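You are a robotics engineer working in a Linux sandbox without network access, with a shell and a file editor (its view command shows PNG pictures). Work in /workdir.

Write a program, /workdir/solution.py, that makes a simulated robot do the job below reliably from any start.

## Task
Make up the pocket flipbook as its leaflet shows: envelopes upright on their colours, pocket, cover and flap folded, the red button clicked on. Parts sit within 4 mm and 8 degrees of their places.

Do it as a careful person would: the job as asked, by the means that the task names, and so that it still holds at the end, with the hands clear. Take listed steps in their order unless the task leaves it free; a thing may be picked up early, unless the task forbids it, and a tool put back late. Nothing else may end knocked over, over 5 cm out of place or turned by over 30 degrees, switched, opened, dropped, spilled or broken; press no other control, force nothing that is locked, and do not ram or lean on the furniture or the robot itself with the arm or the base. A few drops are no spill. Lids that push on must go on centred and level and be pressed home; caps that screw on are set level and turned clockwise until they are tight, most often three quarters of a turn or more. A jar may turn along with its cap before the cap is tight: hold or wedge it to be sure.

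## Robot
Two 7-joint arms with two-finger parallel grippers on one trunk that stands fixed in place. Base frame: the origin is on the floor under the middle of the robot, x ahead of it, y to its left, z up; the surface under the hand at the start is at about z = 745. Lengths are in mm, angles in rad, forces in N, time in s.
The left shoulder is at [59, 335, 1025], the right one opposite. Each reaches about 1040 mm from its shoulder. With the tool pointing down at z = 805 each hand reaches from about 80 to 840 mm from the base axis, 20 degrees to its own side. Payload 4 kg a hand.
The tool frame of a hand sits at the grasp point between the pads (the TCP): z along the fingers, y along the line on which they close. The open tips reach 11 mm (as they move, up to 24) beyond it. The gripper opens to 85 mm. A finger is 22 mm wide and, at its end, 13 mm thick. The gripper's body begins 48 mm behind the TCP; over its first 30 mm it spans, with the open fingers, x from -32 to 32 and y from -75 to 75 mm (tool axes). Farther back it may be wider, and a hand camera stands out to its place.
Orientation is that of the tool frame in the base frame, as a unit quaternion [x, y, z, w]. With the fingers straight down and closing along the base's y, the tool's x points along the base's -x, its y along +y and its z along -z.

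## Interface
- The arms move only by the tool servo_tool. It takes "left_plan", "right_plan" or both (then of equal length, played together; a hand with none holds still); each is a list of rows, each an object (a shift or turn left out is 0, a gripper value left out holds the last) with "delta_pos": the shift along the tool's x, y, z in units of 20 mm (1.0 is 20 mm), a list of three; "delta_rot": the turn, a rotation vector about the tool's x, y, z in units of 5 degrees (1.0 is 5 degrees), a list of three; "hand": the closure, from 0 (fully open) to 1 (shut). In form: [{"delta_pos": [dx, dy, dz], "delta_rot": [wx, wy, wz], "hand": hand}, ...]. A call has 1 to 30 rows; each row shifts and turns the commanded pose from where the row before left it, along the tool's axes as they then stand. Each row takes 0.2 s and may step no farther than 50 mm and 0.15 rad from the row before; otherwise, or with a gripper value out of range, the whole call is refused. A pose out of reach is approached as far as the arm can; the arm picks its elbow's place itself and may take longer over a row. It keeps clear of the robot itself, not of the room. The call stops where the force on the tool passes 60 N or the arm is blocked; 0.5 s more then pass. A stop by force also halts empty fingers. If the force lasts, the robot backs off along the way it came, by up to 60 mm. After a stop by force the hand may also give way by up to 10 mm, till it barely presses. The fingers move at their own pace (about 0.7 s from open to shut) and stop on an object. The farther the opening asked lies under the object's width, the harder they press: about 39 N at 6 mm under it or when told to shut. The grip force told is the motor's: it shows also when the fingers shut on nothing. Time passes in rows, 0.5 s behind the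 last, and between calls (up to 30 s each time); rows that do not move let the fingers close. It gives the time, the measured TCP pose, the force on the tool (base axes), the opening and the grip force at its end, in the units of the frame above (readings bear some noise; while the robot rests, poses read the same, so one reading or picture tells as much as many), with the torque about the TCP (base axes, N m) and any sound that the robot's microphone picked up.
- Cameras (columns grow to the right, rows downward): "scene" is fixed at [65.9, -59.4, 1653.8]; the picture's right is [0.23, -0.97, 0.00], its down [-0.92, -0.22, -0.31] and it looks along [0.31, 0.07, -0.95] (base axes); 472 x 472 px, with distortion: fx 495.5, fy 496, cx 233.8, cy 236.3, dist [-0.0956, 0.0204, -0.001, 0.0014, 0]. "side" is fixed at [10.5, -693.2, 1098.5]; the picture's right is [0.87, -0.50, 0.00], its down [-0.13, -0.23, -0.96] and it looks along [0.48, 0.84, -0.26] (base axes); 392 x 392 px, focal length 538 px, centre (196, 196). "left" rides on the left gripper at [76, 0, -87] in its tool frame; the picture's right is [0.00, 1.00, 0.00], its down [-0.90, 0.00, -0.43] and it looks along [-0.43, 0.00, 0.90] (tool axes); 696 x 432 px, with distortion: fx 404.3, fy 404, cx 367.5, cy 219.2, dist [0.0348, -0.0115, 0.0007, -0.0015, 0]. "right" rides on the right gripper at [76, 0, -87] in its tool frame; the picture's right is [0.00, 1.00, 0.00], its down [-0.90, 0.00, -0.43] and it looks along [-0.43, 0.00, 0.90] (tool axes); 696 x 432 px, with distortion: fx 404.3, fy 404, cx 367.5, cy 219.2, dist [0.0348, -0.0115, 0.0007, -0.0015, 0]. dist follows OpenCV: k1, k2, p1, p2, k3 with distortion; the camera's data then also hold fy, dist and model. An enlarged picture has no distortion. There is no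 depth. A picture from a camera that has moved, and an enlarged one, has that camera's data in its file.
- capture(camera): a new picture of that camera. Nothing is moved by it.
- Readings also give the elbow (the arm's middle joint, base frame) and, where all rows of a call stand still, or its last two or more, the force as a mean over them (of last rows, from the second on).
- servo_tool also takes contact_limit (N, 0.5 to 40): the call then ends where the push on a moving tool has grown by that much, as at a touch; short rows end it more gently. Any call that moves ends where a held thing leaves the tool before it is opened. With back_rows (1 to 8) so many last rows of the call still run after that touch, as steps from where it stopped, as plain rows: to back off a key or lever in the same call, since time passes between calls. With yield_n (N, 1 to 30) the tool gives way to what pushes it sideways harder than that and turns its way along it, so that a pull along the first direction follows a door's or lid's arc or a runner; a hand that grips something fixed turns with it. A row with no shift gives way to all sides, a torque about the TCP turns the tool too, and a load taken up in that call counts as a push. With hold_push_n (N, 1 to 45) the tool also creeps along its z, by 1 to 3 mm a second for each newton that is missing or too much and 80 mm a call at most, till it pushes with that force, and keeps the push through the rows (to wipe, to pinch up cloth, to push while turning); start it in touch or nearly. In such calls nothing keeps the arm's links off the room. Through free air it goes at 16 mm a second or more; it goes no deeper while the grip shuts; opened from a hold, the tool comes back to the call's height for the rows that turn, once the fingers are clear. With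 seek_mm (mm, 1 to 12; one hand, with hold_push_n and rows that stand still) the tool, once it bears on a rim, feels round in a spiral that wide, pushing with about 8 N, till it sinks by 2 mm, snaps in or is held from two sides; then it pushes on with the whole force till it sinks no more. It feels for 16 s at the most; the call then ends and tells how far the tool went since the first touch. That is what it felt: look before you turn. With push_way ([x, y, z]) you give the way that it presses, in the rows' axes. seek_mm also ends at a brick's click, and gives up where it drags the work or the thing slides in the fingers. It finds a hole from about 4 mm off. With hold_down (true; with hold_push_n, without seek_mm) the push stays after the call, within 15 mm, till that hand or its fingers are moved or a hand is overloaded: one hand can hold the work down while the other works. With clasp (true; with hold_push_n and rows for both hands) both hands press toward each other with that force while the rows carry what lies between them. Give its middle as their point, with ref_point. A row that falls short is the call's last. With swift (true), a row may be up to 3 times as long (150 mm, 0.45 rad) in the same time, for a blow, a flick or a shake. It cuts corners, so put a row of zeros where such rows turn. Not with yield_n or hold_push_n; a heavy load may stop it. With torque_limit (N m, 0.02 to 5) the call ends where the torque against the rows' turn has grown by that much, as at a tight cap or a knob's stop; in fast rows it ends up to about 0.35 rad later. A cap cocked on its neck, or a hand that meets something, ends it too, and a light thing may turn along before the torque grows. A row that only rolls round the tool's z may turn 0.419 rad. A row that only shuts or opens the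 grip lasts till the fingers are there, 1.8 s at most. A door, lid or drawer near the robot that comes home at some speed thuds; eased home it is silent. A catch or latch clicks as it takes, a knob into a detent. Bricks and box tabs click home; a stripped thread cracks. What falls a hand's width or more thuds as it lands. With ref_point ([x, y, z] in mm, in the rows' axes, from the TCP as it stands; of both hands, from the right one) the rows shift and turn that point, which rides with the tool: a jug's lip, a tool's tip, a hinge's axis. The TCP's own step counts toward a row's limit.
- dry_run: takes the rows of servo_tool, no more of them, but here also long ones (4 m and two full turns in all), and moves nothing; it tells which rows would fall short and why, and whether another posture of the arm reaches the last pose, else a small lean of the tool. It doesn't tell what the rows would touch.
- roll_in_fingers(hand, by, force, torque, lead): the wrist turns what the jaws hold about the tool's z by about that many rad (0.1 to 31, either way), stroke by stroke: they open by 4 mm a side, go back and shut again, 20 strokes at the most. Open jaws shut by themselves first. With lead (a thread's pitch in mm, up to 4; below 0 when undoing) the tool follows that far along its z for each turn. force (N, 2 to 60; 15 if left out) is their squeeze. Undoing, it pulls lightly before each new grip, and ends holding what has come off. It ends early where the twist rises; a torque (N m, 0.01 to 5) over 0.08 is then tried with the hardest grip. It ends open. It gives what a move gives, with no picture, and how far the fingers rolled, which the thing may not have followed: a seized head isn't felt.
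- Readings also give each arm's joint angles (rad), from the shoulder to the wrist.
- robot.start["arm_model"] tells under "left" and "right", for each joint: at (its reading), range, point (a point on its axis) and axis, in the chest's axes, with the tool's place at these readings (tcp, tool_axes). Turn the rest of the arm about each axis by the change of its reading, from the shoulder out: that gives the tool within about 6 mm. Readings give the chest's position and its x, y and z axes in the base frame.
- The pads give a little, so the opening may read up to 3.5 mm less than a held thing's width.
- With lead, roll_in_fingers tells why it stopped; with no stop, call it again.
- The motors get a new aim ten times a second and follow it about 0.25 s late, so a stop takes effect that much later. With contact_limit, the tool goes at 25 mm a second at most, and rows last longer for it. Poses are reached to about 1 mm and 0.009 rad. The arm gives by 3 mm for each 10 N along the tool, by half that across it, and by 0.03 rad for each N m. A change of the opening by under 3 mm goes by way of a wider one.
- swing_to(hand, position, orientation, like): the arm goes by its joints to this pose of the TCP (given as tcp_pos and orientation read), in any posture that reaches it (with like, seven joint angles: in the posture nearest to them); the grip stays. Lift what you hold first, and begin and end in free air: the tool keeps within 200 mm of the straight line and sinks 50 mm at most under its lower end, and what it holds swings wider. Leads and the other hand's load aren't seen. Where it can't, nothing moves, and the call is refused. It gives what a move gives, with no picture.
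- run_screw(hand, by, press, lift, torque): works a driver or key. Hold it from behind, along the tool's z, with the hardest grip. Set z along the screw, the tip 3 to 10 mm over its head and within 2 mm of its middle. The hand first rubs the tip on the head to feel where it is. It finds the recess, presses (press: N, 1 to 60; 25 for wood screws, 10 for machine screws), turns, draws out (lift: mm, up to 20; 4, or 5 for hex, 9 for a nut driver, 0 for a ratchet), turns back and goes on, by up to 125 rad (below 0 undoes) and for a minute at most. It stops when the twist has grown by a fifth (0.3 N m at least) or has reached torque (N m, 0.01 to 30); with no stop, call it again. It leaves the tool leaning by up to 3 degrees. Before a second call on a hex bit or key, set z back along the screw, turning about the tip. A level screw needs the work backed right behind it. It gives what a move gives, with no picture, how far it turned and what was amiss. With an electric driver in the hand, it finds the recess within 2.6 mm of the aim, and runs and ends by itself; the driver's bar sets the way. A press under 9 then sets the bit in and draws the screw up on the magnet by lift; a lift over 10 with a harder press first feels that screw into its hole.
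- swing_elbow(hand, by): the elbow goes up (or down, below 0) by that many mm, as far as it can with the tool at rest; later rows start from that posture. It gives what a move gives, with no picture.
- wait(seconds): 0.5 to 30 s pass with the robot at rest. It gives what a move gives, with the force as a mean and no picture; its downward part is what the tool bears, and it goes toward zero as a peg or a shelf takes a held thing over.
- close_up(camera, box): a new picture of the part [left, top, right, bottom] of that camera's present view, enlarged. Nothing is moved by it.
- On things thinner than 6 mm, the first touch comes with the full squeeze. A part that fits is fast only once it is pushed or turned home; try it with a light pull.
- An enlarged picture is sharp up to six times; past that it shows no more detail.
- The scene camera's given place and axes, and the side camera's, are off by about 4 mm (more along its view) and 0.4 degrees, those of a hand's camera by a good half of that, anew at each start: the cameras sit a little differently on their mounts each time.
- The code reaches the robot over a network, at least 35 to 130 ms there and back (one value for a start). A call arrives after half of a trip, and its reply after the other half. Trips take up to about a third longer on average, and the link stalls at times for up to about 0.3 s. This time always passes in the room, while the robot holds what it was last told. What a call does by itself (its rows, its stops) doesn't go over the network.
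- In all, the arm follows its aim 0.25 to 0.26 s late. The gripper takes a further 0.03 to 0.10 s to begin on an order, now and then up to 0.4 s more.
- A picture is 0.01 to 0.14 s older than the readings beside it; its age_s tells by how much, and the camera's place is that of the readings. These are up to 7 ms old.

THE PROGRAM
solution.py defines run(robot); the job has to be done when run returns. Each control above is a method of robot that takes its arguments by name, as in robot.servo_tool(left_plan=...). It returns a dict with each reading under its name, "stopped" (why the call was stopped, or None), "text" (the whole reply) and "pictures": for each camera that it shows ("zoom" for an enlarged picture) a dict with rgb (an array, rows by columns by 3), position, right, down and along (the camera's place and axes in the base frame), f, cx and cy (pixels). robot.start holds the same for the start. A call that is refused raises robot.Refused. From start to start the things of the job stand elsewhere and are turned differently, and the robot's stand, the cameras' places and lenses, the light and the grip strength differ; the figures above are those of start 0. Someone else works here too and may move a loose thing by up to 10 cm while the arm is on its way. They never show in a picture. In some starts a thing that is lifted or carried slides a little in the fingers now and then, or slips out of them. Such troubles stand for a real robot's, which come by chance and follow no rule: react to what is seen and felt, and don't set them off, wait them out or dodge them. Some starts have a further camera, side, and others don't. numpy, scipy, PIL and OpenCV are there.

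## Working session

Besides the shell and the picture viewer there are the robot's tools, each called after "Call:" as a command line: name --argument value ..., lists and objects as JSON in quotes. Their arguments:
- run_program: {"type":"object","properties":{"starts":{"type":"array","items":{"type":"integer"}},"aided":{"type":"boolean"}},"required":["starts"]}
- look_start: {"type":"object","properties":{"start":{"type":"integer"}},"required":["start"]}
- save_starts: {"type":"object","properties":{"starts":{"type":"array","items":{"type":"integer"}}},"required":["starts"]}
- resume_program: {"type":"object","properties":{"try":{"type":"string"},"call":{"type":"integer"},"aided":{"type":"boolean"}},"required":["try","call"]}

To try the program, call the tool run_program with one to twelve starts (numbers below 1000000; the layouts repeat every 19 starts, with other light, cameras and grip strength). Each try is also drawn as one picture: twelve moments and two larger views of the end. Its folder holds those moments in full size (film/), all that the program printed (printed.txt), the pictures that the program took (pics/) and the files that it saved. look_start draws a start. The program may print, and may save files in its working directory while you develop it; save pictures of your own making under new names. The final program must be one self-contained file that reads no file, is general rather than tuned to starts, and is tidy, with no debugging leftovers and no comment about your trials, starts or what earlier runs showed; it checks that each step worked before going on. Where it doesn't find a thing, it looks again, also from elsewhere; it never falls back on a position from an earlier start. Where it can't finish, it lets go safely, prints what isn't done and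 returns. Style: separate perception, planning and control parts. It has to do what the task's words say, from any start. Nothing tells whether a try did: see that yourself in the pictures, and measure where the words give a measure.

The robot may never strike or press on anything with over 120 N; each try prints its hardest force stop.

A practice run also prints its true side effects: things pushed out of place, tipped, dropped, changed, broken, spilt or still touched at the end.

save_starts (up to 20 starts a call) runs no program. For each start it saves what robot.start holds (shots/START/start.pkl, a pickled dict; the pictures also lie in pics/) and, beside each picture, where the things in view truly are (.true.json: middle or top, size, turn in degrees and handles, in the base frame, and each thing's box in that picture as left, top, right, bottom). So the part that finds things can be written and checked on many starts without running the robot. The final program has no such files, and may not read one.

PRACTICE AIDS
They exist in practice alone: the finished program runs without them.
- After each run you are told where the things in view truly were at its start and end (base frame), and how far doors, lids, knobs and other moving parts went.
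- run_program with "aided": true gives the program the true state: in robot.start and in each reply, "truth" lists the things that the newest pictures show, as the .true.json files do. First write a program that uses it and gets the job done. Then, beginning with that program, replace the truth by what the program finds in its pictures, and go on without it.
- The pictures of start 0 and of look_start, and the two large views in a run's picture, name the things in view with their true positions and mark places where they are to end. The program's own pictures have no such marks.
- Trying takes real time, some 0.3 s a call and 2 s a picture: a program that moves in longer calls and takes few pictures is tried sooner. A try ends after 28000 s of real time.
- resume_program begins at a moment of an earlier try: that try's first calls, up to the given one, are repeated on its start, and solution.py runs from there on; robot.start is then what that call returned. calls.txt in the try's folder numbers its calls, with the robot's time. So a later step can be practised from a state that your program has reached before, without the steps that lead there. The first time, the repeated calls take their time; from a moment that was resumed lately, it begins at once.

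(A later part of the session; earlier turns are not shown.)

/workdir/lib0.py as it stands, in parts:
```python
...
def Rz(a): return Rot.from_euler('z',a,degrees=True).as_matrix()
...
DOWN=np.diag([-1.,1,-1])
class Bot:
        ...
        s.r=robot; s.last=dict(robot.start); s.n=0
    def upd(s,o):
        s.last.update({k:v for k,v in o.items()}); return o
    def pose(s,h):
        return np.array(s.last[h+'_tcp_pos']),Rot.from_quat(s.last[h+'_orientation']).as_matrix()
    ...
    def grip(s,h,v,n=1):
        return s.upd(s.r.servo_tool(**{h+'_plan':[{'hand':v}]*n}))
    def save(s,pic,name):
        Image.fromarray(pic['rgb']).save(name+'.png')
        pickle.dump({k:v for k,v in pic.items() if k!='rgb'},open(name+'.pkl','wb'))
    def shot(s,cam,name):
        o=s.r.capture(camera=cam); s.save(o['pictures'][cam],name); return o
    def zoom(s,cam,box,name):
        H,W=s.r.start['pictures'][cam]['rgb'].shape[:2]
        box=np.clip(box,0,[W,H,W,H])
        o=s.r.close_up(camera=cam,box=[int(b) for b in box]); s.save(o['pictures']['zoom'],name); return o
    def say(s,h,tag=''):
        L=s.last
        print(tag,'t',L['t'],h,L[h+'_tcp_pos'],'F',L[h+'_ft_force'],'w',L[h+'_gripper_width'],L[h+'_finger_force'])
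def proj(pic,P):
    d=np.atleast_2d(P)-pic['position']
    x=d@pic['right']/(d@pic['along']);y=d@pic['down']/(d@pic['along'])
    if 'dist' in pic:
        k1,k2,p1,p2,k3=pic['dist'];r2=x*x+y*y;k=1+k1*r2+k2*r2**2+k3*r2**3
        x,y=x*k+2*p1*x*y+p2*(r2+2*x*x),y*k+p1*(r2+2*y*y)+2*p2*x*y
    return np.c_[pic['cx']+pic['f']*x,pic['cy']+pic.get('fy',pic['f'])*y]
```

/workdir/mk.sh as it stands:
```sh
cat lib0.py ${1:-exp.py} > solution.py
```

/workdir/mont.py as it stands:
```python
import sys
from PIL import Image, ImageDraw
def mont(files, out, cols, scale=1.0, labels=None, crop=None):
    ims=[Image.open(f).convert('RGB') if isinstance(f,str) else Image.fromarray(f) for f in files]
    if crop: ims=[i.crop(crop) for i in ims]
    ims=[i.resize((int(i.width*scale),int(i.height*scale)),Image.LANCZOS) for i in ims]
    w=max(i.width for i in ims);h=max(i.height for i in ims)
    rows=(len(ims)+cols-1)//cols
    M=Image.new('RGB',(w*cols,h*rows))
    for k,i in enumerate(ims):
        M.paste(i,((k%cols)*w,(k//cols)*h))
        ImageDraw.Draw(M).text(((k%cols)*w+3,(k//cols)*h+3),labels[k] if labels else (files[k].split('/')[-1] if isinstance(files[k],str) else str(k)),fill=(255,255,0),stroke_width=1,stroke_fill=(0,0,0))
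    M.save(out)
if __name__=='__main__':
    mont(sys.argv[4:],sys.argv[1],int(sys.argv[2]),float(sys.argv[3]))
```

```bash
cd /workdir; cat > rectify.py <<'E'
import numpy as np, pickle, cv2
from PIL import Image
from lib0 import *
def load(n):
    p=pickle.load(open(n+'.pkl','rb')); p['rgb']=np.array(Image.open(n+'.png').convert('RGB')); return p
def rect(pic,O,ex,ey,xr,yr,s):
    xs=np.arange(xr[0],xr[1],1/s); ys=np.arange(yr[1],yr[0],-1/s)
    X,Y=np.meshgrid(xs,ys)
    P=O+X[...,None]*ex+Y[...,None]*ey
    uv=proj(pic,P.reshape(-1,3)).reshape(*X.shape,2).astype(np.float32)
    return cv2.remap(pic['rgb'],uv[...,0]-0.5,uv[...,1]-0.5,cv2.INTER_LINEAR)
def grid(im,xr,yr,s,g=10):
    im=im.copy()
    for x in np.arange(np.ceil(xr[0]/g)*g,xr[1],g):
        c=int((x-xr[0])*s); im[:,c]=im[:,c]*0.6+np.array([0,255,255])*0.4
        cv2.putText(im,str(int(x)),(c+1,10),0,0.33,(255,0,255),1)
    for y in np.arange(np.ceil(yr[0]/g)*g,yr[1],g):
        r=min(im.shape[0]-1,int((yr[1]-y)*s)); im[r]=im[r]*0.6+np.array([0,255,255])*0.4
        cv2.putText(im,str(int(y)),(1,r-1),0,0.33,(255,0,255),1)
    return im
E
python3 - <<'E'
from rectify import *
from mont import mont
ims=[]
for pre,xr,yr,s in (('g',(-55,55),(-30,80),4),('G',(-110,110),(-30,190),2)):
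  for k in range(4):
    n=f'runs/004_start0/{pre}{k}'
    pic=load(n); p,R=pickle.load(open(n+'.pose','rb'))
    ex=R[:,1] if k<3 else R[:,0]
    ims.append(grid(rect(pic,p,ex,-R[:,2],xr,yr,s),xr,yr,s,10 if pre=='g' else 20))
mont(ims,'view/a.png',4)
E
```

```text
(no output)
```

View /workdir/view/a.png

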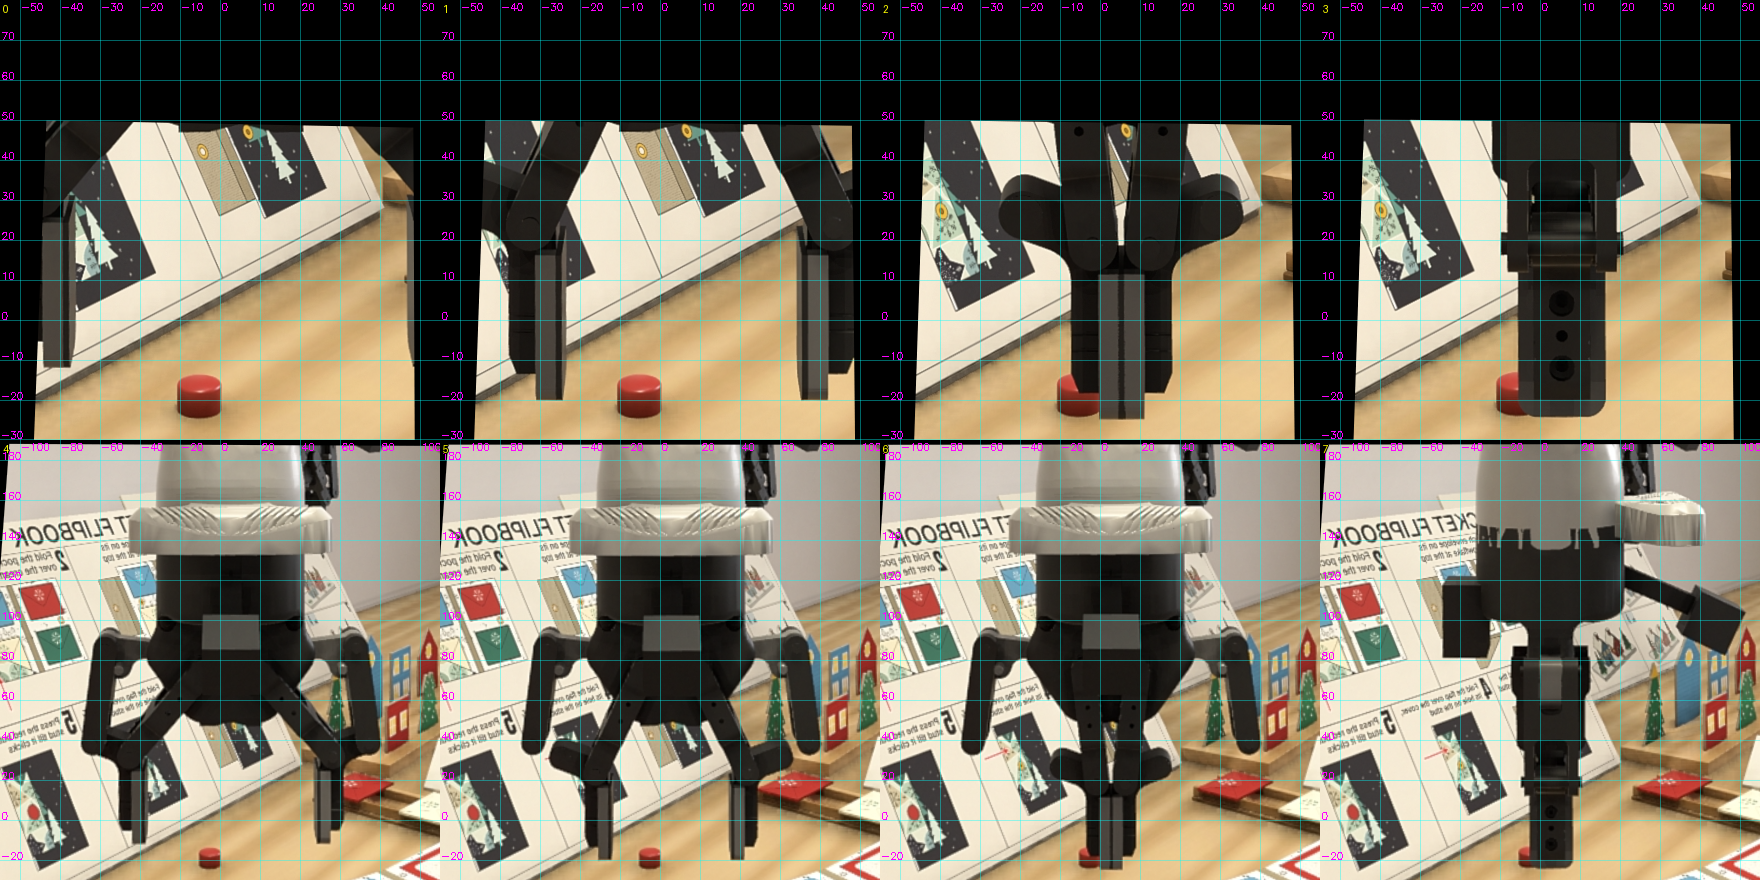

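```bash
cd /workdir; python3 - <<'E'
from rectify import *
from mont import mont
a=np.radians(-69);u=np.array([np.cos(a),np.sin(a),0]);v=np.array([-u[1],u[0],0]);z=np.array([0,0,1.])
O=np.array([326,0,746.])
pic=load('runs/004_start0/bz1'); print({k:v_ for k,v_ in pic.items() if k!='rgb'})
xr,yr,s=(-145,100),(-110,70),6
A=grid(rect(pic,O,u,v,xr,yr,s),xr,yr,s)
Image.fromarray(A).save('view/a.png')
E
```

```text
{'position': array([ 329.8,   34.4, 1011. ]), 'right': array([-3.591e-01,  9.333e-01,  7.000e-04]), 'down': array([ 0.9333,  0.3591, -0.0022]), 'along': array([-2.2e-03, -2.0e-04, -1.0e+00]), 'f': 676.0, 'cx': 362.6, 'cy': 293.7, 'age_s': 0.05}
```

View /workdir/view/a.png

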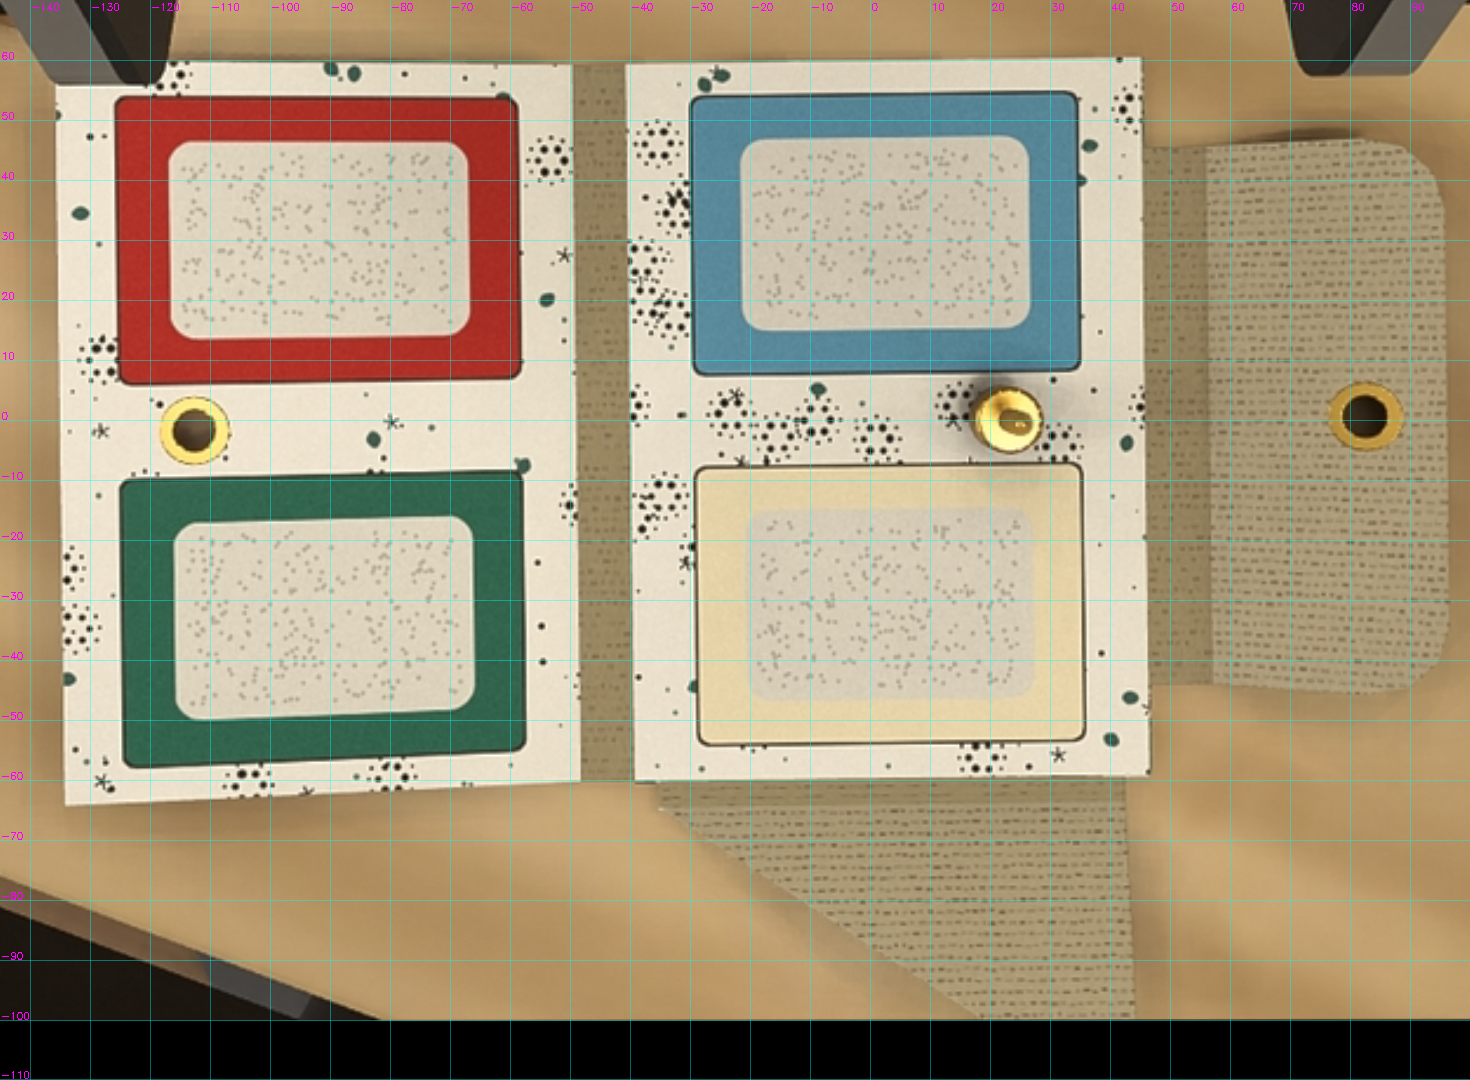

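```bash
cd /workdir; cat > lib1.py <<'E'
Z=np.array([0,0,1.])
def reach(w): return np.interp(w,[0,20,43,60,73,85],[24,24,22.1,19,15.3,10.8])
def hv(w): return float(np.clip(1-w/85.5,0,1))
class Bot2(Bot):
    def __init__(s,robot):
        super().__init__(robot)
        s.cmd={h:s.pose(h) for h in('left','right')}
    def sync(s,h): s.cmd[h]=s.pose(h)
    def path(s,h,way,step=40,rstep=0.13,hand=None,still=0,**kw):
        p,R=s.cmd[h]
        rows=s.rows(p,R,way,step,rstep,hand)+[{}]*still
        s.cmd[h]=(np.array(way[-1][0],float),way[-1][1])
        while rows:
            o=s.upd(s.r.servo_tool(**{h+'_plan':rows[:30]},**kw)); rows=rows[30:]
            extra=o['text'].split('chest axes')[1].split('\n')[1:]
            extra=[e for e in extra if 'changed by as much' not in e]
            if extra: print('  >>',extra)
            if o['stopped']:
                p,R=s.pose(h); F=np.array(o[h+'_ft_force'])
                s.cmd[h]=(p,R); break
        return o
    def go(s,h,q,Q=None,step=40,rstep=0.13,hand=None,**kw):
        if Q is None: Q=s.cmd[h][1]
        return s.path(h,[(q,Q)],step,rstep,hand,**kw)
    def by(s,h,d,**kw): return s.go(h,s.cmd[h][0]+np.array(d),**kw)
    def exact(s,h,q,Q,**kw):
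        s.go(h,q,Q,still=3,**kw); s.sync(h); return s.go(h,q,Q,still=2)
    def truth(s,cams=('scene',)):
        T=[]
        for c in cams:
            T+=s.r.capture(camera=c)['truth']
        return T
    def angles(s,tag='',T=None):
        T=T or s.truth(('side','scene'))
        d={t['name'].split()[-1]:t['now'] for t in T if 'now' in t}
        bk=[(t['centre'],t['yaw'],t['tilt']) for t in T if t['name']=='scored flipbook']
        print(tag,d,bk[:1])
class Book:
    def __init__(s,c,yaw):
        a=np.radians(yaw); s.yaw=yaw
        s.u=np.array([np.cos(a),np.sin(a),0]); s.v=np.array([-s.u[1],s.u[0],0]); s.o=np.array([c[0],c[1],745.])
        s.R=Rz(yaw)
    def P(s,u,v,z): return s.o+u*s.u+v*s.v+z*Z
    def loc(s,p): return np.round(s.R.T@(np.array(p)-s.o),1)
    def tool(s,turn=0,lean=0,lean_az=0):
        # turn 0: camera toward -v ; lean: wrist leans toward azimuth lean_az (book axes)
        ax=np.array([-np.sin(np.radians(lean_az)),np.cos(np.radians(lean_az)),0])
        return s.R@Rot.from_rotvec(ax*np.radians(lean)).as_matrix()@Rz(90+turn)@DOWN
def sidez(b,name,c,r=70,cam='side'):
    pic=b.r.start['pictures'][cam]
    u,v=proj(pic,c)[0]; r=r*pic['f']/np.linalg.norm(c-pic['position'])
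    return b.zoom(cam,[u-r,v-r,u+r,v+r],name)
E
echo 'cat lib0.py lib1.py ${1:-exp.py} > solution.py' > mk.sh
cat > exp.py <<'E'
def run(robot):
    b=Bot2(robot)
    B=Book([326,0],-68.6)
    for name,h,c,yaw,(u,v) in [('blue','right',[432,-191],-85,(0,31)),('green','right',[347,-198],-85,(-93.5,-31)),('red','left',[450,196],-83,(-93.5,31)),('cream','left',[365,185],-83,(0,-31))]:
        R=Rz(yaw+90)@DOWN
        b.go(h,[*c,840],R,hand=hv(76))
        b.exact(h,[*c,758.3+reach(62)],R,step=20)
        b.grip(h,hv(56),3); b.say(h,name+' grip')
        if name=='blue': sidez(b,'grip',np.array([*c,765.]),55)
        b.by(h,[0,0,40],step=20)
        b.exact(h,B.P(u,v,45),B.tool())
        if name=='blue': b.shot(h,'inhand')
        b.go(h,B.P(u,v,8+reach(62)),step=10)
        o=b.go(h,B.P(u,v,-3+reach(62)),step=2,contact_limit=3); b.say(h,'touch')
        o=b.by(h,[0,0,-3],step=1,still=3); b.say(h,'press')
        sidez(b,'place_'+name,B.P(u,v,10),55)
        b.by(h,[0,0,2.5],step=1)
        b.grip(h,hv(72),2)
        b.by(h,[0,0,50],step=20)
        b.go(h,[400,-250 if h=='right' else 250,950],DOWN) if name in('green','cream') else None
        T=b.truth(('scene','side'))
        b.angles(name,T)
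        print([(list(B.loc(t['centre'])),t['yaw'],t['tilt']) for t in T if 'hook' in t['name']][:4])
    sidez(b,'end',B.P(-30,0,0),130,'scene')
E
sed -i "s/def loc(s,p): return np.round(s.R.T@(np.array(p)-s.o),1)/def loc(s,p): return np.round(s.R.T@(np.array(p)-s.o),1).tolist()/" lib1.py
sh mk.sh
```

```text
(no output)
```

Call:
run_program --starts '[0]' --aided true

```text
start 0: the program ran to its end; ended at 83 s after 69 calls; force stops 0; side effects: none; picture: runs/005_start0/film.png
truly, at the start (base frame, mm): scored flipbook middle [326.0, 0.0, 755.0], turned -69.0 degrees; hook-backed envelope middle [450.0, 196.0, 759.0], turned -83.0 degrees; hook-backed envelope middle [347.0, -198.0, 759.0], turned -85.0 degrees; hook-backed envelope middle [432.0, -191.0, 759.0], turned -85.0 degrees; hook-backed envelope middle [365.0, 185.0, 759.0], turned -83.0 degrees; closure button middle [485.0, 4.0, 751.0], turned -83.0 degrees; tall fir half middle [531.0, 310.0, 797.0], turned -90.0 degrees; pocket flipbook leaflet middle [636.0, 41.0, 878.0], turned -89.0 degrees; window wall middle [469.0, 330.0, 780.0], turned -90.0 degrees; envelope rest middle [407.0, 190.0, 751.0], turned 7.0 degrees; snowy roof middle [372.0, 298.0, 775.0], turned -90.0 degrees; gable wall middle [531.0, 394.0, 806.0], turned -90.0 degrees; short fir half middle [469.0, 414.0, 785.0], turned -90.0 degrees; envelope rest middle [390.0, -194.0, 751.0], turned 5.0 degrees; scored flipbook cover middle [292.0, 87.0, 751.0], turned to 6.9 degrees (shut 90.0, open 0.0); scored flipbook spine middle [308.0, 44.0, 746.0], turned to -0.0 degrees (shut 90.0, open 0.0)
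truly, at the end (base frame, mm): scored flipbook middle [326.0, 1.0, 755.0], turned -69.0 degrees; hook-backed envelope middle [320.0, 99.0, 751.0], turned -69.0 degrees; hook-backed envelope middle [347.0, -201.0, 759.0], turned -84.0 degrees; hook-backed envelope middle [355.0, 11.0, 748.0], turned -68.0 degrees; hook-backed envelope middle [365.0, 182.0, 759.0], turned -83.0 degrees; closure button middle [485.0, 4.0, 751.0], turned -83.0 degrees; snowy roof middle [372.0, 298.0, 775.0], turned -90.0 degrees; window wall middle [469.0, 330.0, 780.0], turned -90.0 degrees; envelope rest middle [390.0, -195.0, 751.0], turned 5.0 degrees; envelope rest middle [408.0, 190.0, 751.0], turned 7.0 degrees; tall fir half middle [531.0, 310.0, 797.0], turned -90.0 degrees; battery tea light middle [270.0, 305.0, 763.0], turned -90.0 degrees; gable wall middle [531.0, 394.0, 806.0], turned -90.0 degrees; short fir half middle [469.0, 414.0, 785.0], turned -90.0 degrees; scored flipbook closure flap middle [351.0, -65.0, 752.0], turned to 22.0 degrees (shut 90.0, open 0.0); scored flipbook cover middle [292.0, 88.0, 749.0], turned to 4.4 degrees (shut 90.0, open 0.0)
truly, parts that move: scored flipbook cover turns from 90 (shut) to 0 (open) degrees: 6.9 at the start, 2.9 to 6.9 on the way, 4.4 at the end; scored flipbook spine turns from 90 (shut) to 0 (open) degrees: -0 at the start, -3.2 to 0.1 on the way, -0 at the end; scored flipbook closure flap turns from 90 (shut) to 0 (open) degrees: 22 at the start, 22 to 22 on the way, 22 at the end; scored flipbook wing turns from 90 (shut) to 0 (open) degrees: -0 at the start, -0 to 0.1 on the way, 0.1 at the end; scored flipbook pocket turns from 90 (shut) to 0 (open) degrees: 20 at the start, 20 to 20 on the way, 20 at the end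; scored flipbook gusset turns from 90 (shut) to 0 (open) degrees: -0 at the start, -0 to 0.1 on the way, 0.1 at the end
blue grip t 6.7 right [431.8, -190.3, 776.3] F [0.1, -0.1, 0.1] w 61.9 33.3
touch t 14.3 right [354.6, 10.5, 765.2] F [0.4, -0.2, 0.2] w 61.9 33.4
press t 16.1 right [354.7, 10.7, 764.9] F [-0.2, -1.7, 6.8] w 61.9 34.0
blue {'wing': 0.1, 'spine': 0.1, 'flap': 22.0, 'gusset': 0.0, 'cover': 6.9, 'pocket': 20.0} [([326.0, 0.0, 755.0], -69.0, 0)]
[([-137.2, 187.0, 14.0], -83.0, 0), ([192.0, -52.7, 14.0], -85.0, 0), ([0.7, 31.9, 3.0], -68.0, 0), ([-158.0, 103.8, 14.0], -83.0, 0)]
green grip t 26.5 right [346.9, -196.7, 779.5] F [0.0, 0.2, 6.0] w 56.0 4.4
  >> ['stopped in row 2 (right hand): the held thing left the tool; the commanded pose is now the measured one']
touch t 34.2 right [262.7, 75.4, 766.3] F [-0.5, -0.2, 1.1] w 55.8 0.1
press t 35.9 right [262.7, 75.7, 765.9] F [-0.6, -1.8, 6.7] w 56.0 1.4
green {'flap': 22.0, 'wing': 0.1} [([326.0, 0.0, 755.0], -69.0, 0)]
[([-137.2, 187.0, 14.0], -83.0, 0), ([194.8, -53.8, 14.0], -84.0, 0), ([0.7, 31.9, 3.0], -68.0, 0), ([-158.0, 103.8, 14.0], -83.0, 0)]
red grip t 49.0 left [449.8, 195.9, 776.4] F [0.4, -0.2, 0.7] w 62.1 33.6
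touch t 56.1 left [320.2, 99.0, 765.1] F [-0.6, 0.1, 0.8] w 62.1 34.2
press t 58.0 left [320.1, 99.0, 764.8] F [-1.0, 1.2, 7.7] w 62.1 33.8
red {'cover': 4.0, 'spine': -2.4, 'gusset': 0.0, 'wing': 0.1, 'pocket': 20.0, 'flap': 22.0} [([326.0, 1.0, 755.0], -69.0, 0)]
[([-94.4, 30.5, 4.0], -69.0, 2), ([194.8, -53.8, 14.0], -84.0, 0), ([0.7, 31.9, 3.0], -68.0, 0), ([-158.0, 103.8, 14.0], -83.0, 0)]
cream grip t 67.8 left [365.4, 186.2, 779.4] F [-0.6, 1.3, 7.7] w 55.4 5.0
  >> ['stopped in row 2 (left hand): the held thing left the tool; the commanded pose is now the measured one']
touch t 74.9 left [297.0, -10.9, 766.4] F [0.0, 0.3, 0.8] w 55.6 0.3
press t 76.6 left [297.1, -11.1, 766.1] F [-1.5, 0.7, 6.7] w 56.0 1.1
cream {'flap': 22.0, 'cover': 4.4} [([326.0, 1.0, 755.0], -69.0, 0)]
[([-94.4, 30.5, 6.0], -69.0, 4), ([194.8, -53.8, 14.0], -84.0, 0), ([0.3, 31.0, 3.0], -68.0, 0), ([-155.2, 102.7, 14.0], -83.0, 0)]
```

```bash
cd /workdir/runs/005_start0; python3 ../../mont.py ../../view/a.png 4 1 grip.png place_blue.png place_red.png end.png; python3 ../../mont.py ../../view/b.png 1 1 inhand.png
```

```text
(no output)
```

View /workdir/view/a.png

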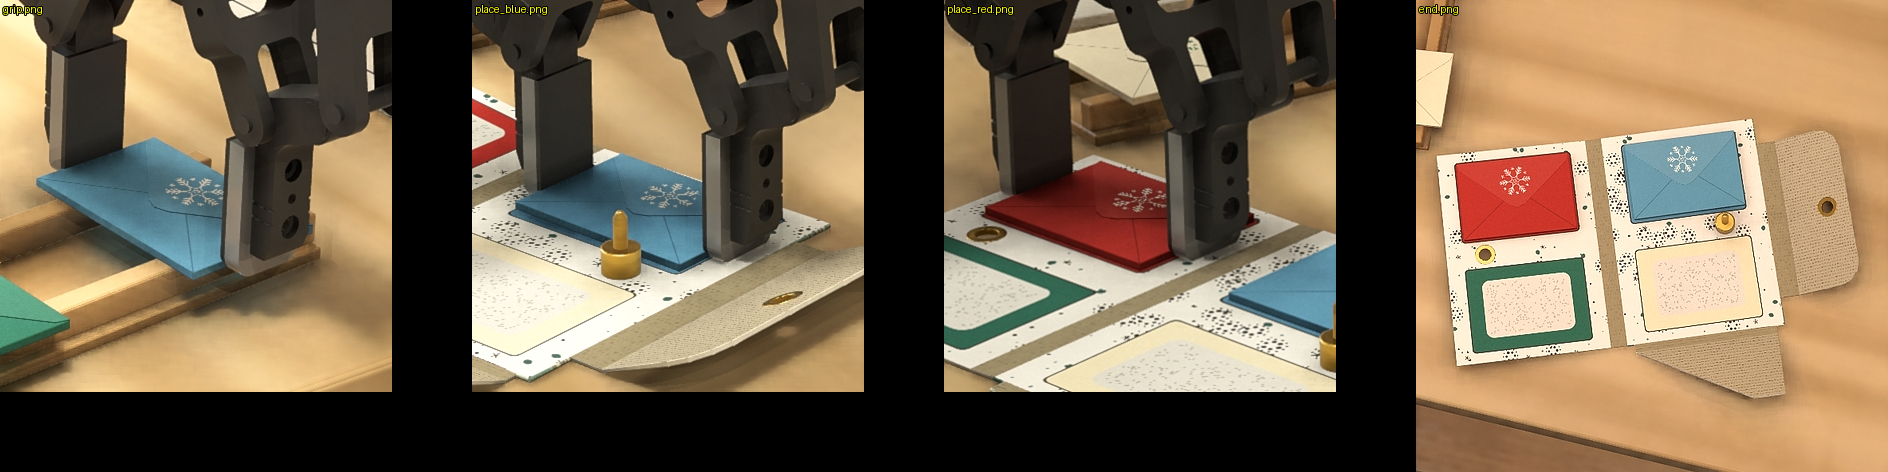

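View /workdir/view/b.png

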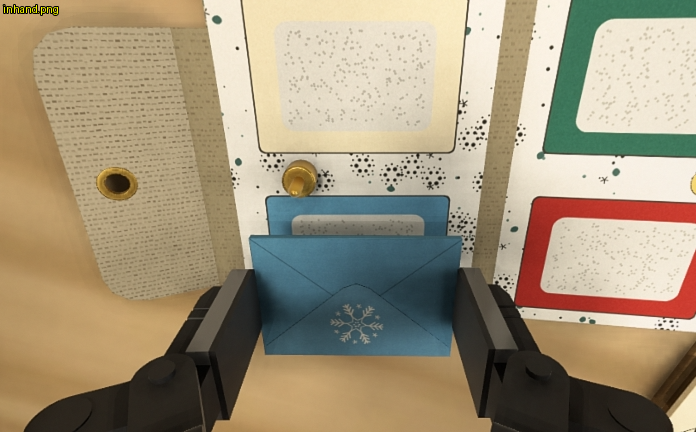

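```bash
cd /workdir; cat > exp.py <<'E'
def run(robot):
    b=Bot2(robot)
    B=Book([326,0],-68.6)
    for name,h,c,yaw,(u,v) in [('blue','right',[432,-191],-85,(0,31)),('green','right',[347,-198],-85,(-93.5,-31)),('red','left',[450,196],-83,(-93.5,31)),('cream','left',[365,185],-83,(0,-31))]:
        R=Rz(yaw+90)@DOWN
        b.go(h,[*c,840],R,hand=hv(74))
        b.exact(h,[*c,756.8+reach(62)],R,step=20)
        b.grip(h,hv(58),3); b.say(h,name+' grip')
        b.by(h,[0,0,40],step=20)
        b.exact(h,B.P(u,v,45),B.tool())
        b.go(h,B.P(u,v,8+reach(62)),step=10)
        o=b.go(h,B.P(u,v,-3+reach(62)),step=2,contact_limit=2); b.say(h,'touch')
        b.grip(h,hv(69),2)
        b.by(h,[0,0,30],step=20)
        b.grip(h,1,2)
        b.go(h,B.P(u,v,12+24),step=10)
        o=b.go(h,B.P(u,v,24),step=2,contact_limit=3); b.say(h,'touch')
        o=b.by(h,[0,0,-4.5],step=1,still=4); b.say(h,'press')
        b.by(h,[0,0,50],step=20)
        b.go(h,[400,-250 if h=='right' else 250,950],DOWN) if name in('green','cream') else None
    T=b.truth(('scene','side'))
    b.angles(name,T)
    print([(list(B.loc(t['centre'])),t['yaw'],t['tilt']) for t in T if 'hook' in t['name']][:4])
    sidez(b,'end',B.P(-30,0,0),130,'scene')
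E
sh mk.sh
```

```text
(no output)
```

Call:
run_program --starts '[0]' --aided true

```text
start 0: the program ran to its end; ended at 99 s after 69 calls; force stops 0; side effects: none; picture: runs/006_start0/film.png
truly, at the start (base frame, mm): scored flipbook middle [326.0, 0.0, 755.0], turned -69.0 degrees; hook-backed envelope middle [450.0, 196.0, 759.0], turned -83.0 degrees; hook-backed envelope middle [347.0, -198.0, 759.0], turned -85.0 degrees; hook-backed envelope middle [432.0, -191.0, 759.0], turned -85.0 degrees; hook-backed envelope middle [365.0, 185.0, 759.0], turned -83.0 degrees; closure button middle [485.0, 4.0, 751.0], turned -83.0 degrees; tall fir half middle [531.0, 310.0, 797.0], turned -90.0 degrees; pocket flipbook leaflet middle [636.0, 41.0, 878.0], turned -89.0 degrees; window wall middle [469.0, 330.0, 780.0], turned -90.0 degrees; envelope rest middle [407.0, 190.0, 751.0], turned 7.0 degrees; snowy roof middle [372.0, 298.0, 775.0], turned -90.0 degrees; gable wall middle [531.0, 394.0, 806.0], turned -90.0 degrees; short fir half middle [469.0, 414.0, 785.0], turned -90.0 degrees; envelope rest middle [390.0, -194.0, 751.0], turned 5.0 degrees; scored flipbook cover middle [292.0, 87.0, 751.0], turned to 6.9 degrees (shut 90.0, open 0.0); scored flipbook spine middle [308.0, 44.0, 746.0], turned to -0.0 degrees (shut 90.0, open 0.0)
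truly, at the end (base frame, mm): scored flipbook middle [326.0, 0.0, 755.0], turned -69.0 degrees; hook-backed envelope middle [321.0, 97.0, 750.0], turned -68.0 degrees; hook-backed envelope middle [262.0, 75.0, 750.0], turned -69.0 degrees; hook-backed envelope middle [355.0, 11.0, 748.0], turned -69.0 degrees; hook-backed envelope middle [296.0, -11.0, 748.0], turned -69.0 degrees; closure button middle [485.0, 4.0, 751.0], turned -83.0 degrees; snowy roof middle [372.0, 298.0, 775.0], turned -90.0 degrees; window wall middle [469.0, 330.0, 780.0], turned -90.0 degrees; envelope rest middle [407.0, 190.0, 751.0], turned 7.0 degrees; envelope rest middle [390.0, -194.0, 751.0], turned 5.0 degrees; tall fir half middle [531.0, 310.0, 797.0], turned -90.0 degrees; battery tea light middle [270.0, 305.0, 763.0], turned -90.0 degrees; short fir half middle [469.0, 414.0, 785.0], turned -90.0 degrees; gable wall middle [531.0, 394.0, 806.0], turned -90.0 degrees; scored flipbook closure flap middle [352.0, -66.0, 753.0], turned to 22.0 degrees (shut 90.0, open 0.0); scored flipbook cover middle [292.0, 87.0, 748.0], turned to 3.6 degrees (shut 90.0, open 0.0)
truly, parts that move: scored flipbook cover turns from 90 (shut) to 0 (open) degrees: 6.9 at the start, 2.9 to 6.9 on the way, 3.6 at the end; scored flipbook spine turns from 90 (shut) to 0 (open) degrees: -0 at the start, -3.1 to 0.5 on the way, -0.2 at the end; scored flipbook closure flap turns from 90 (shut) to 0 (open) degrees: 22 at the start, 22 to 22 on the way, 22 at the end; scored flipbook wing turns from 90 (shut) to 0 (open) degrees: -0 at the start, -0 to 0.5 on the way, 0.5 at the end; scored flipbook pocket turns from 90 (shut) to 0 (open) degrees: 20 at the start, 20 to 20 on the way, 20 at the end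; scored flipbook gusset turns from 90 (shut) to 0 (open) degrees: -0 at the start, -0 to 0.9 on the way, 0.9 at the end
blue grip t 6.7 right [432.3, -190.6, 775.3] F [-0.6, 0.3, 0.5] w 62.0 18.8
touch t 13.6 right [354.4, 11.2, 765.0] F [0.6, -0.3, -0.2] w 62.0 19.7
touch t 20.1 right [355.2, 11.2, 773.0] F [0.5, 0.0, 1.0] w 0.2 28.8
press t 22.5 right [355.2, 11.3, 772.7] F [-1.8, -1.3, 9.7] w 0.2 29.3
green grip t 29.9 right [347.9, -197.8, 775.4] F [-0.5, 0.6, -1.0] w 61.7 21.5
touch t 37.6 right [262.5, 75.6, 765.1] F [0.0, 0.2, 0.8] w 61.7 22.2
touch t 44.0 right [263.1, 76.2, 772.9] F [0.0, 0.1, 0.6] w 0.1 28.9
press t 46.4 right [263.2, 76.1, 772.6] F [-0.5, -2.4, 8.1] w 0.1 29.3
red grip t 56.7 left [449.9, 196.3, 775.3] F [-0.4, 0.7, -0.3] w 61.8 21.7
touch t 63.7 left [321.0, 97.5, 765.0] F [0.6, 0.2, 0.4] w 61.8 22.5
touch t 70.1 left [320.1, 98.4, 773.0] F [0.3, -0.3, 0.8] w 0.1 29.1
press t 72.4 left [320.3, 98.3, 772.6] F [-1.3, 1.5, 9.5] w 0.1 29.1
cream grip t 79.3 left [365.7, 184.4, 775.0] F [-0.1, 0.1, 0.7] w 62.1 18.9
touch t 86.6 left [296.7, -10.8, 765.2] F [0.6, 0.5, -0.2] w 62.1 18.8
touch t 93.2 left [296.3, -10.9, 772.9] F [-0.5, 0.1, 0.6] w 0.0 29.4
press t 95.6 left [296.5, -11.0, 772.5] F [-1.3, 1.9, 8.7] w 0.0 29.1
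cream {'flap': 22.0, 'cover': 3.6} [([326.0, 0.0, 755.0], -69.0, 0)]
[([-92.1, 30.7, 5.0], -68.0, 3), ([-93.2, -32.2, 5.0], -69.0, 3), ([0.3, 31.0, 3.0], -69.0, 0), ([-0.7, -31.9, 3.0], -69.0, 0)]
```

```bash
cd /workdir; python3 - <<'E'
from rectify import *
from mont import mont
a=np.radians(-68.5);u=np.array([np.cos(a),np.sin(a),0]);v=np.array([-u[1],u[0],0]);z=np.array([0,0,1.])
O=np.array([326,0,746.])+2.9*u+0.0*v
ims=[]
def cs(a): return np.cos(np.radians(a)),np.sin(np.radians(a))
pic=load('runs/004_start0/bz0_10')
c,s_=cs(20); xr,yr,s=(-50,50),(-50,20),7
ims.append(grid(rect(pic,O-64.5*v,u,c*v-s_*z,xr,yr,s),xr,yr,s))
pic=load('runs/004_start0/bz2_11')
c,s_=cs(22); xr,yr,s=(-50,50),(-20,50),7
ims.append(grid(rect(pic,O+53.5*u,-v,c*u+s_*z,xr,yr,s),xr,yr,s))
pic=load('runs/004_start0/bz1')
c,s_=cs(6.9); xr,yr,s=(-65,65),(-10,90),5
ims.append(grid(rect(pic,O-51.6*u,v,-c*u+s_*z,xr,yr,s),xr,yr,s))
pic=load('runs/004_start0/bz1')
xr,yr,s=(-65,65),(-55,55),5
ims.append(grid(rect(pic,O,v,-u,xr,yr,s),xr,yr,s))
mont(ims,'view/a.png',2)
E
```

```text
(no output)
```

View /workdir/view/a.png

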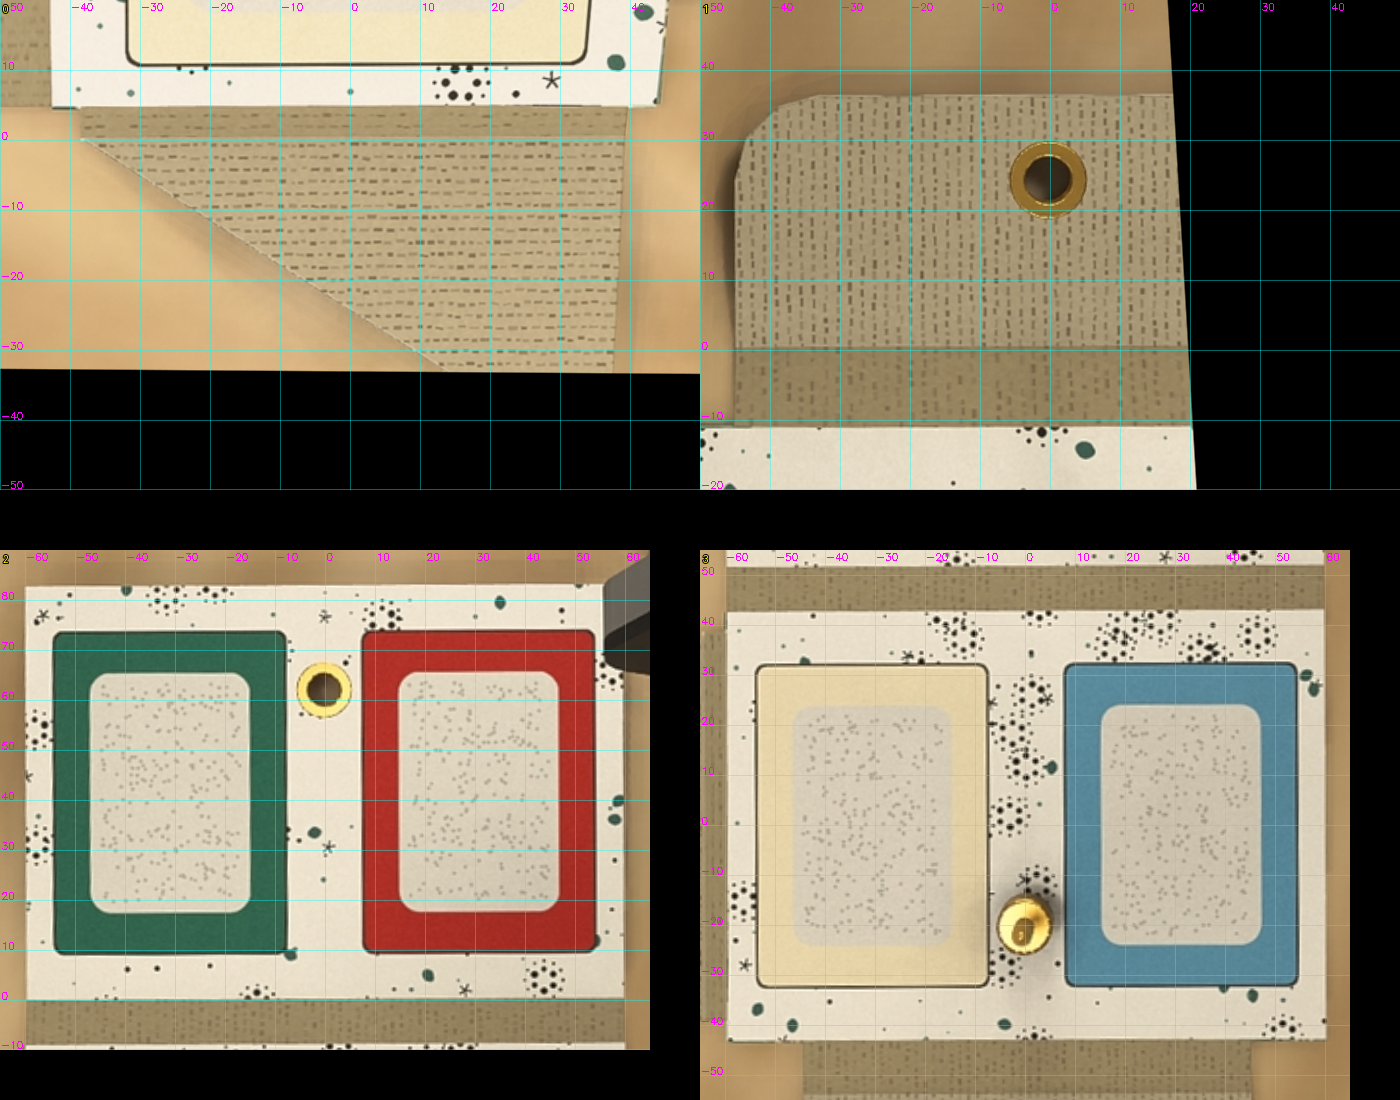

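```bash
cd /workdir; tail -8 runs/006_start0/calls.txt; cat >> lib1.py <<'E'
def cs(a): return np.cos(np.radians(a)),np.sin(np.radians(a))
def fork(R,w,toward):
    "offset (base axes) from the TCP to the inner tip corner of the finger on the `toward` side"
    sg=np.sign(R[:,1]@toward)
    return R@np.array([0,sg*w/2,reach(w)])
def info(b,B,tag,pic=None,c=(0,-30,15),r=80):
    o=sidez(b,pic or 'tmp',B.P(*c),r); T=o['truth']+b.r.capture(camera='scene')['truth']
    d={t['name'].split()[-1]:t['now'] for t in T if 'now' in t}
    bk=[(B.loc(t['centre']),t['yaw'],t['tilt']) for t in T if t['name']=='scored flipbook']
    print(tag,{k:d[k] for k in ('gusset','pocket','spine','cover','wing','flap') if k in d},bk[:1],'F',b.last['left_ft_force'],b.last['right_ft_force'])
E
cat > exp.py <<'E'
def run(robot):
    b=Bot2(robot)
    B=Book([326,0],-68.8)
    h='right'; w=40
    R=B.tool(-90,22,-90)
    off=fork(R,w,-B.v)
    b.go(h,B.P(29,-106,60)-off,R,hand=hv(w)); b.say(h)
    b.exact(h,B.P(29,-104,3.5)-off,R,step=20); print(B.loc(b.pose(h)[0]+off))
    info(b,B,'start','p0',(20,-70,15),55)
    b.go(h,B.P(29,-96,3.5)-off,R,step=3,still=2)
    info(b,B,'under','p1',(20,-70,15),55)
    for k,a in enumerate((20,35,50,65,80,100,120,140)):
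        c,s=cs(a); r=np.interp(a,[0,50,90],[31,28,24])
        b.go(h,B.P(29,-64.7+np.interp(a,[60,140],[0,4])-r*c,1+np.interp(a,[60,140],[0,4])+r*s)-off,R,step=3,still=2)
        info(b,B,a,f'p{k+2}',(20,-70,15),55)
    b.by(h,[0,0,50],step=10,still=3)
    info(b,B,'free','pa',(20,-70,15),55)
    robot.wait(seconds=10)
    info(b,B,'later','pb',(20,-70,15),55)
E
sh mk.sh
```

```text
62 91.4 s servo_tool
63 93.2 s servo_tool
64 95.6 s servo_tool
65 96.7 s servo_tool
66 98.9 s servo_tool
67 99.0 s capture
68 99.1 s capture
69 99.2 s close_up
```

Call:
resume_program --try "runs/006_start0" --call 66 --aided true

```text
start 0: the program crashed; ended at 108 s after 3 calls; force stops 0; side effects: none; picture: runs/007_start0/film.png
truly, at the start (base frame, mm): scored flipbook middle [326.0, 0.0, 755.0], turned -69.0 degrees; hook-backed envelope middle [450.0, 196.0, 759.0], turned -83.0 degrees; hook-backed envelope middle [347.0, -198.0, 759.0], turned -85.0 degrees; hook-backed envelope middle [432.0, -191.0, 759.0], turned -85.0 degrees; hook-backed envelope middle [365.0, 185.0, 759.0], turned -83.0 degrees; closure button middle [485.0, 4.0, 751.0], turned -83.0 degrees; tall fir half middle [531.0, 310.0, 797.0], turned -90.0 degrees; pocket flipbook leaflet middle [636.0, 41.0, 878.0], turned -89.0 degrees; window wall middle [469.0, 330.0, 780.0], turned -90.0 degrees; envelope rest middle [407.0, 190.0, 751.0], turned 7.0 degrees; snowy roof middle [372.0, 298.0, 775.0], turned -90.0 degrees; gable wall middle [531.0, 394.0, 806.0], turned -90.0 degrees; short fir half middle [469.0, 414.0, 785.0], turned -90.0 degrees; envelope rest middle [390.0, -194.0, 751.0], turned 5.0 degrees; scored flipbook cover middle [292.0, 87.0, 751.0], turned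 to 6.9 degrees (shut 90.0, open 0.0); scored flipbook spine middle [308.0, 44.0, 746.0], turned to -0.0 degrees (shut 90.0, open 0.0)
truly, at the end (base frame, mm): scored flipbook middle [325.0, 0.0, 755.0], turned -69.0 degrees; hook-backed envelope middle [320.0, 97.0, 750.0], turned -69.0 degrees; hook-backed envelope middle [262.0, 75.0, 750.0], turned -69.0 degrees; hook-backed envelope middle [355.0, 12.0, 748.0], turned -69.0 degrees; hook-backed envelope middle [297.0, -11.0, 748.0], turned -69.0 degrees; closure button middle [485.0, 4.0, 751.0], turned -83.0 degrees; scored flipbook pocket middle [256.0, -39.0, 751.0], turned to 20.0 degrees (shut 90.0, open 0.0); scored flipbook gusset middle [267.0, -23.0, 746.0], turned to 0.9 degrees (shut 90.0, open 0.0); scored flipbook wing middle [343.0, -45.0, 746.0], turned to 0.5 degrees (shut 90.0, open 0.0); scored flipbook closure flap middle [351.0, -65.0, 753.0], turned to 22.0 degrees (shut 90.0, open 0.0); scored flipbook spine middle [308.0, 44.0, 746.0], turned to -0.3 degrees (shut 90.0, open 0.0); scored flipbook cover middle [291.0, 87.0, 748.0], turned to 3.8 degrees (shut 90.0, open 0.0); snowy roof middle [372.0, 298.0, 775.0], turned -90.0 degrees; envelope rest middle [390.0, -194.0, 751.0], turned 5.0 degrees; window wall middle [469.0, 330.0, 780.0], turned -90.0 degrees; envelope rest middle [407.0, 190.0, 751.0], turned 7.0 degrees
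truly, parts that move: scored flipbook cover turns from 90 (shut) to 0 (open) degrees: 6.9 at the start, 2.9 to 6.9 on the way, 3.8 at the end; scored flipbook spine turns from 90 (shut) to 0 (open) degrees: -0 at the start, -3.2 to 0.5 on the way, -0.3 at the end; scored flipbook closure flap turns from 90 (shut) to 0 (open) degrees: 22 at the start, 22 to 22 on the way, 22 at the end; scored flipbook wing turns from 90 (shut) to 0 (open) degrees: -0 at the start, -0 to 0.5 on the way, 0.5 at the end; scored flipbook pocket turns from 90 (shut) to 0 (open) degrees: 20 at the start, 20 to 20 on the way, 20 at the end; scored flipbook gusset turns from 90 (shut) to 0 (open) degrees: -0 at the start, -0 to 0.9 on the way, 0.9 at the end
 t 102.0 right [246.6, -61.5, 832.9] F [0.0, 0.0, 0.1] w 40.0 0.1
[28.9, -104.3, 3.3]
Traceback (most recent call last):
  File "solution.py", line 132, in run
    info(b,B,'start','p0',(20,-70,15),55)
    ~~~~^^^^^^^^^^^^^^^^^^^^^^^^^^^^^^^^^
  File "solution.py", line 120, in info
    o=sidez(b,pic or 'tmp',B.P(*c),r); T=o['truth']+b.r.capture(camera='scene')['truth']
  File "solution.py", line 111, in sidez
    pic=b.r.start['pictures'][cam]
        ~~~~~~~~~~~~~~~~~~~~~^^^^^
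KeyError: 'side'
```

```bash
cd /workdir; python3 - <<'E'
s=open('lib0.py').read()
s=s.replace("H,W=s.r.start['pictures'][cam]['rgb'].shape[:2]","H,W=s.cam(cam)['rgb'].shape[:2]")
s=s.replace("    def upd(s,o):","""    def cam(s,c):
        if c not in s.r.start['pictures']: s.r.start['pictures'][c]=s.r.capture(camera=c)['pictures'][c]
        return s.r.start['pictures'][c]
    def upd(s,o):""")
open('lib0.py','w').write(s)
s=open('lib1.py').read()
s=s.replace("pic=b.r.start['pictures'][cam]","pic=b.cam(cam)")
open('lib1.py','w').write(s)
E
sh mk.sh
```

```text
(no output)
```

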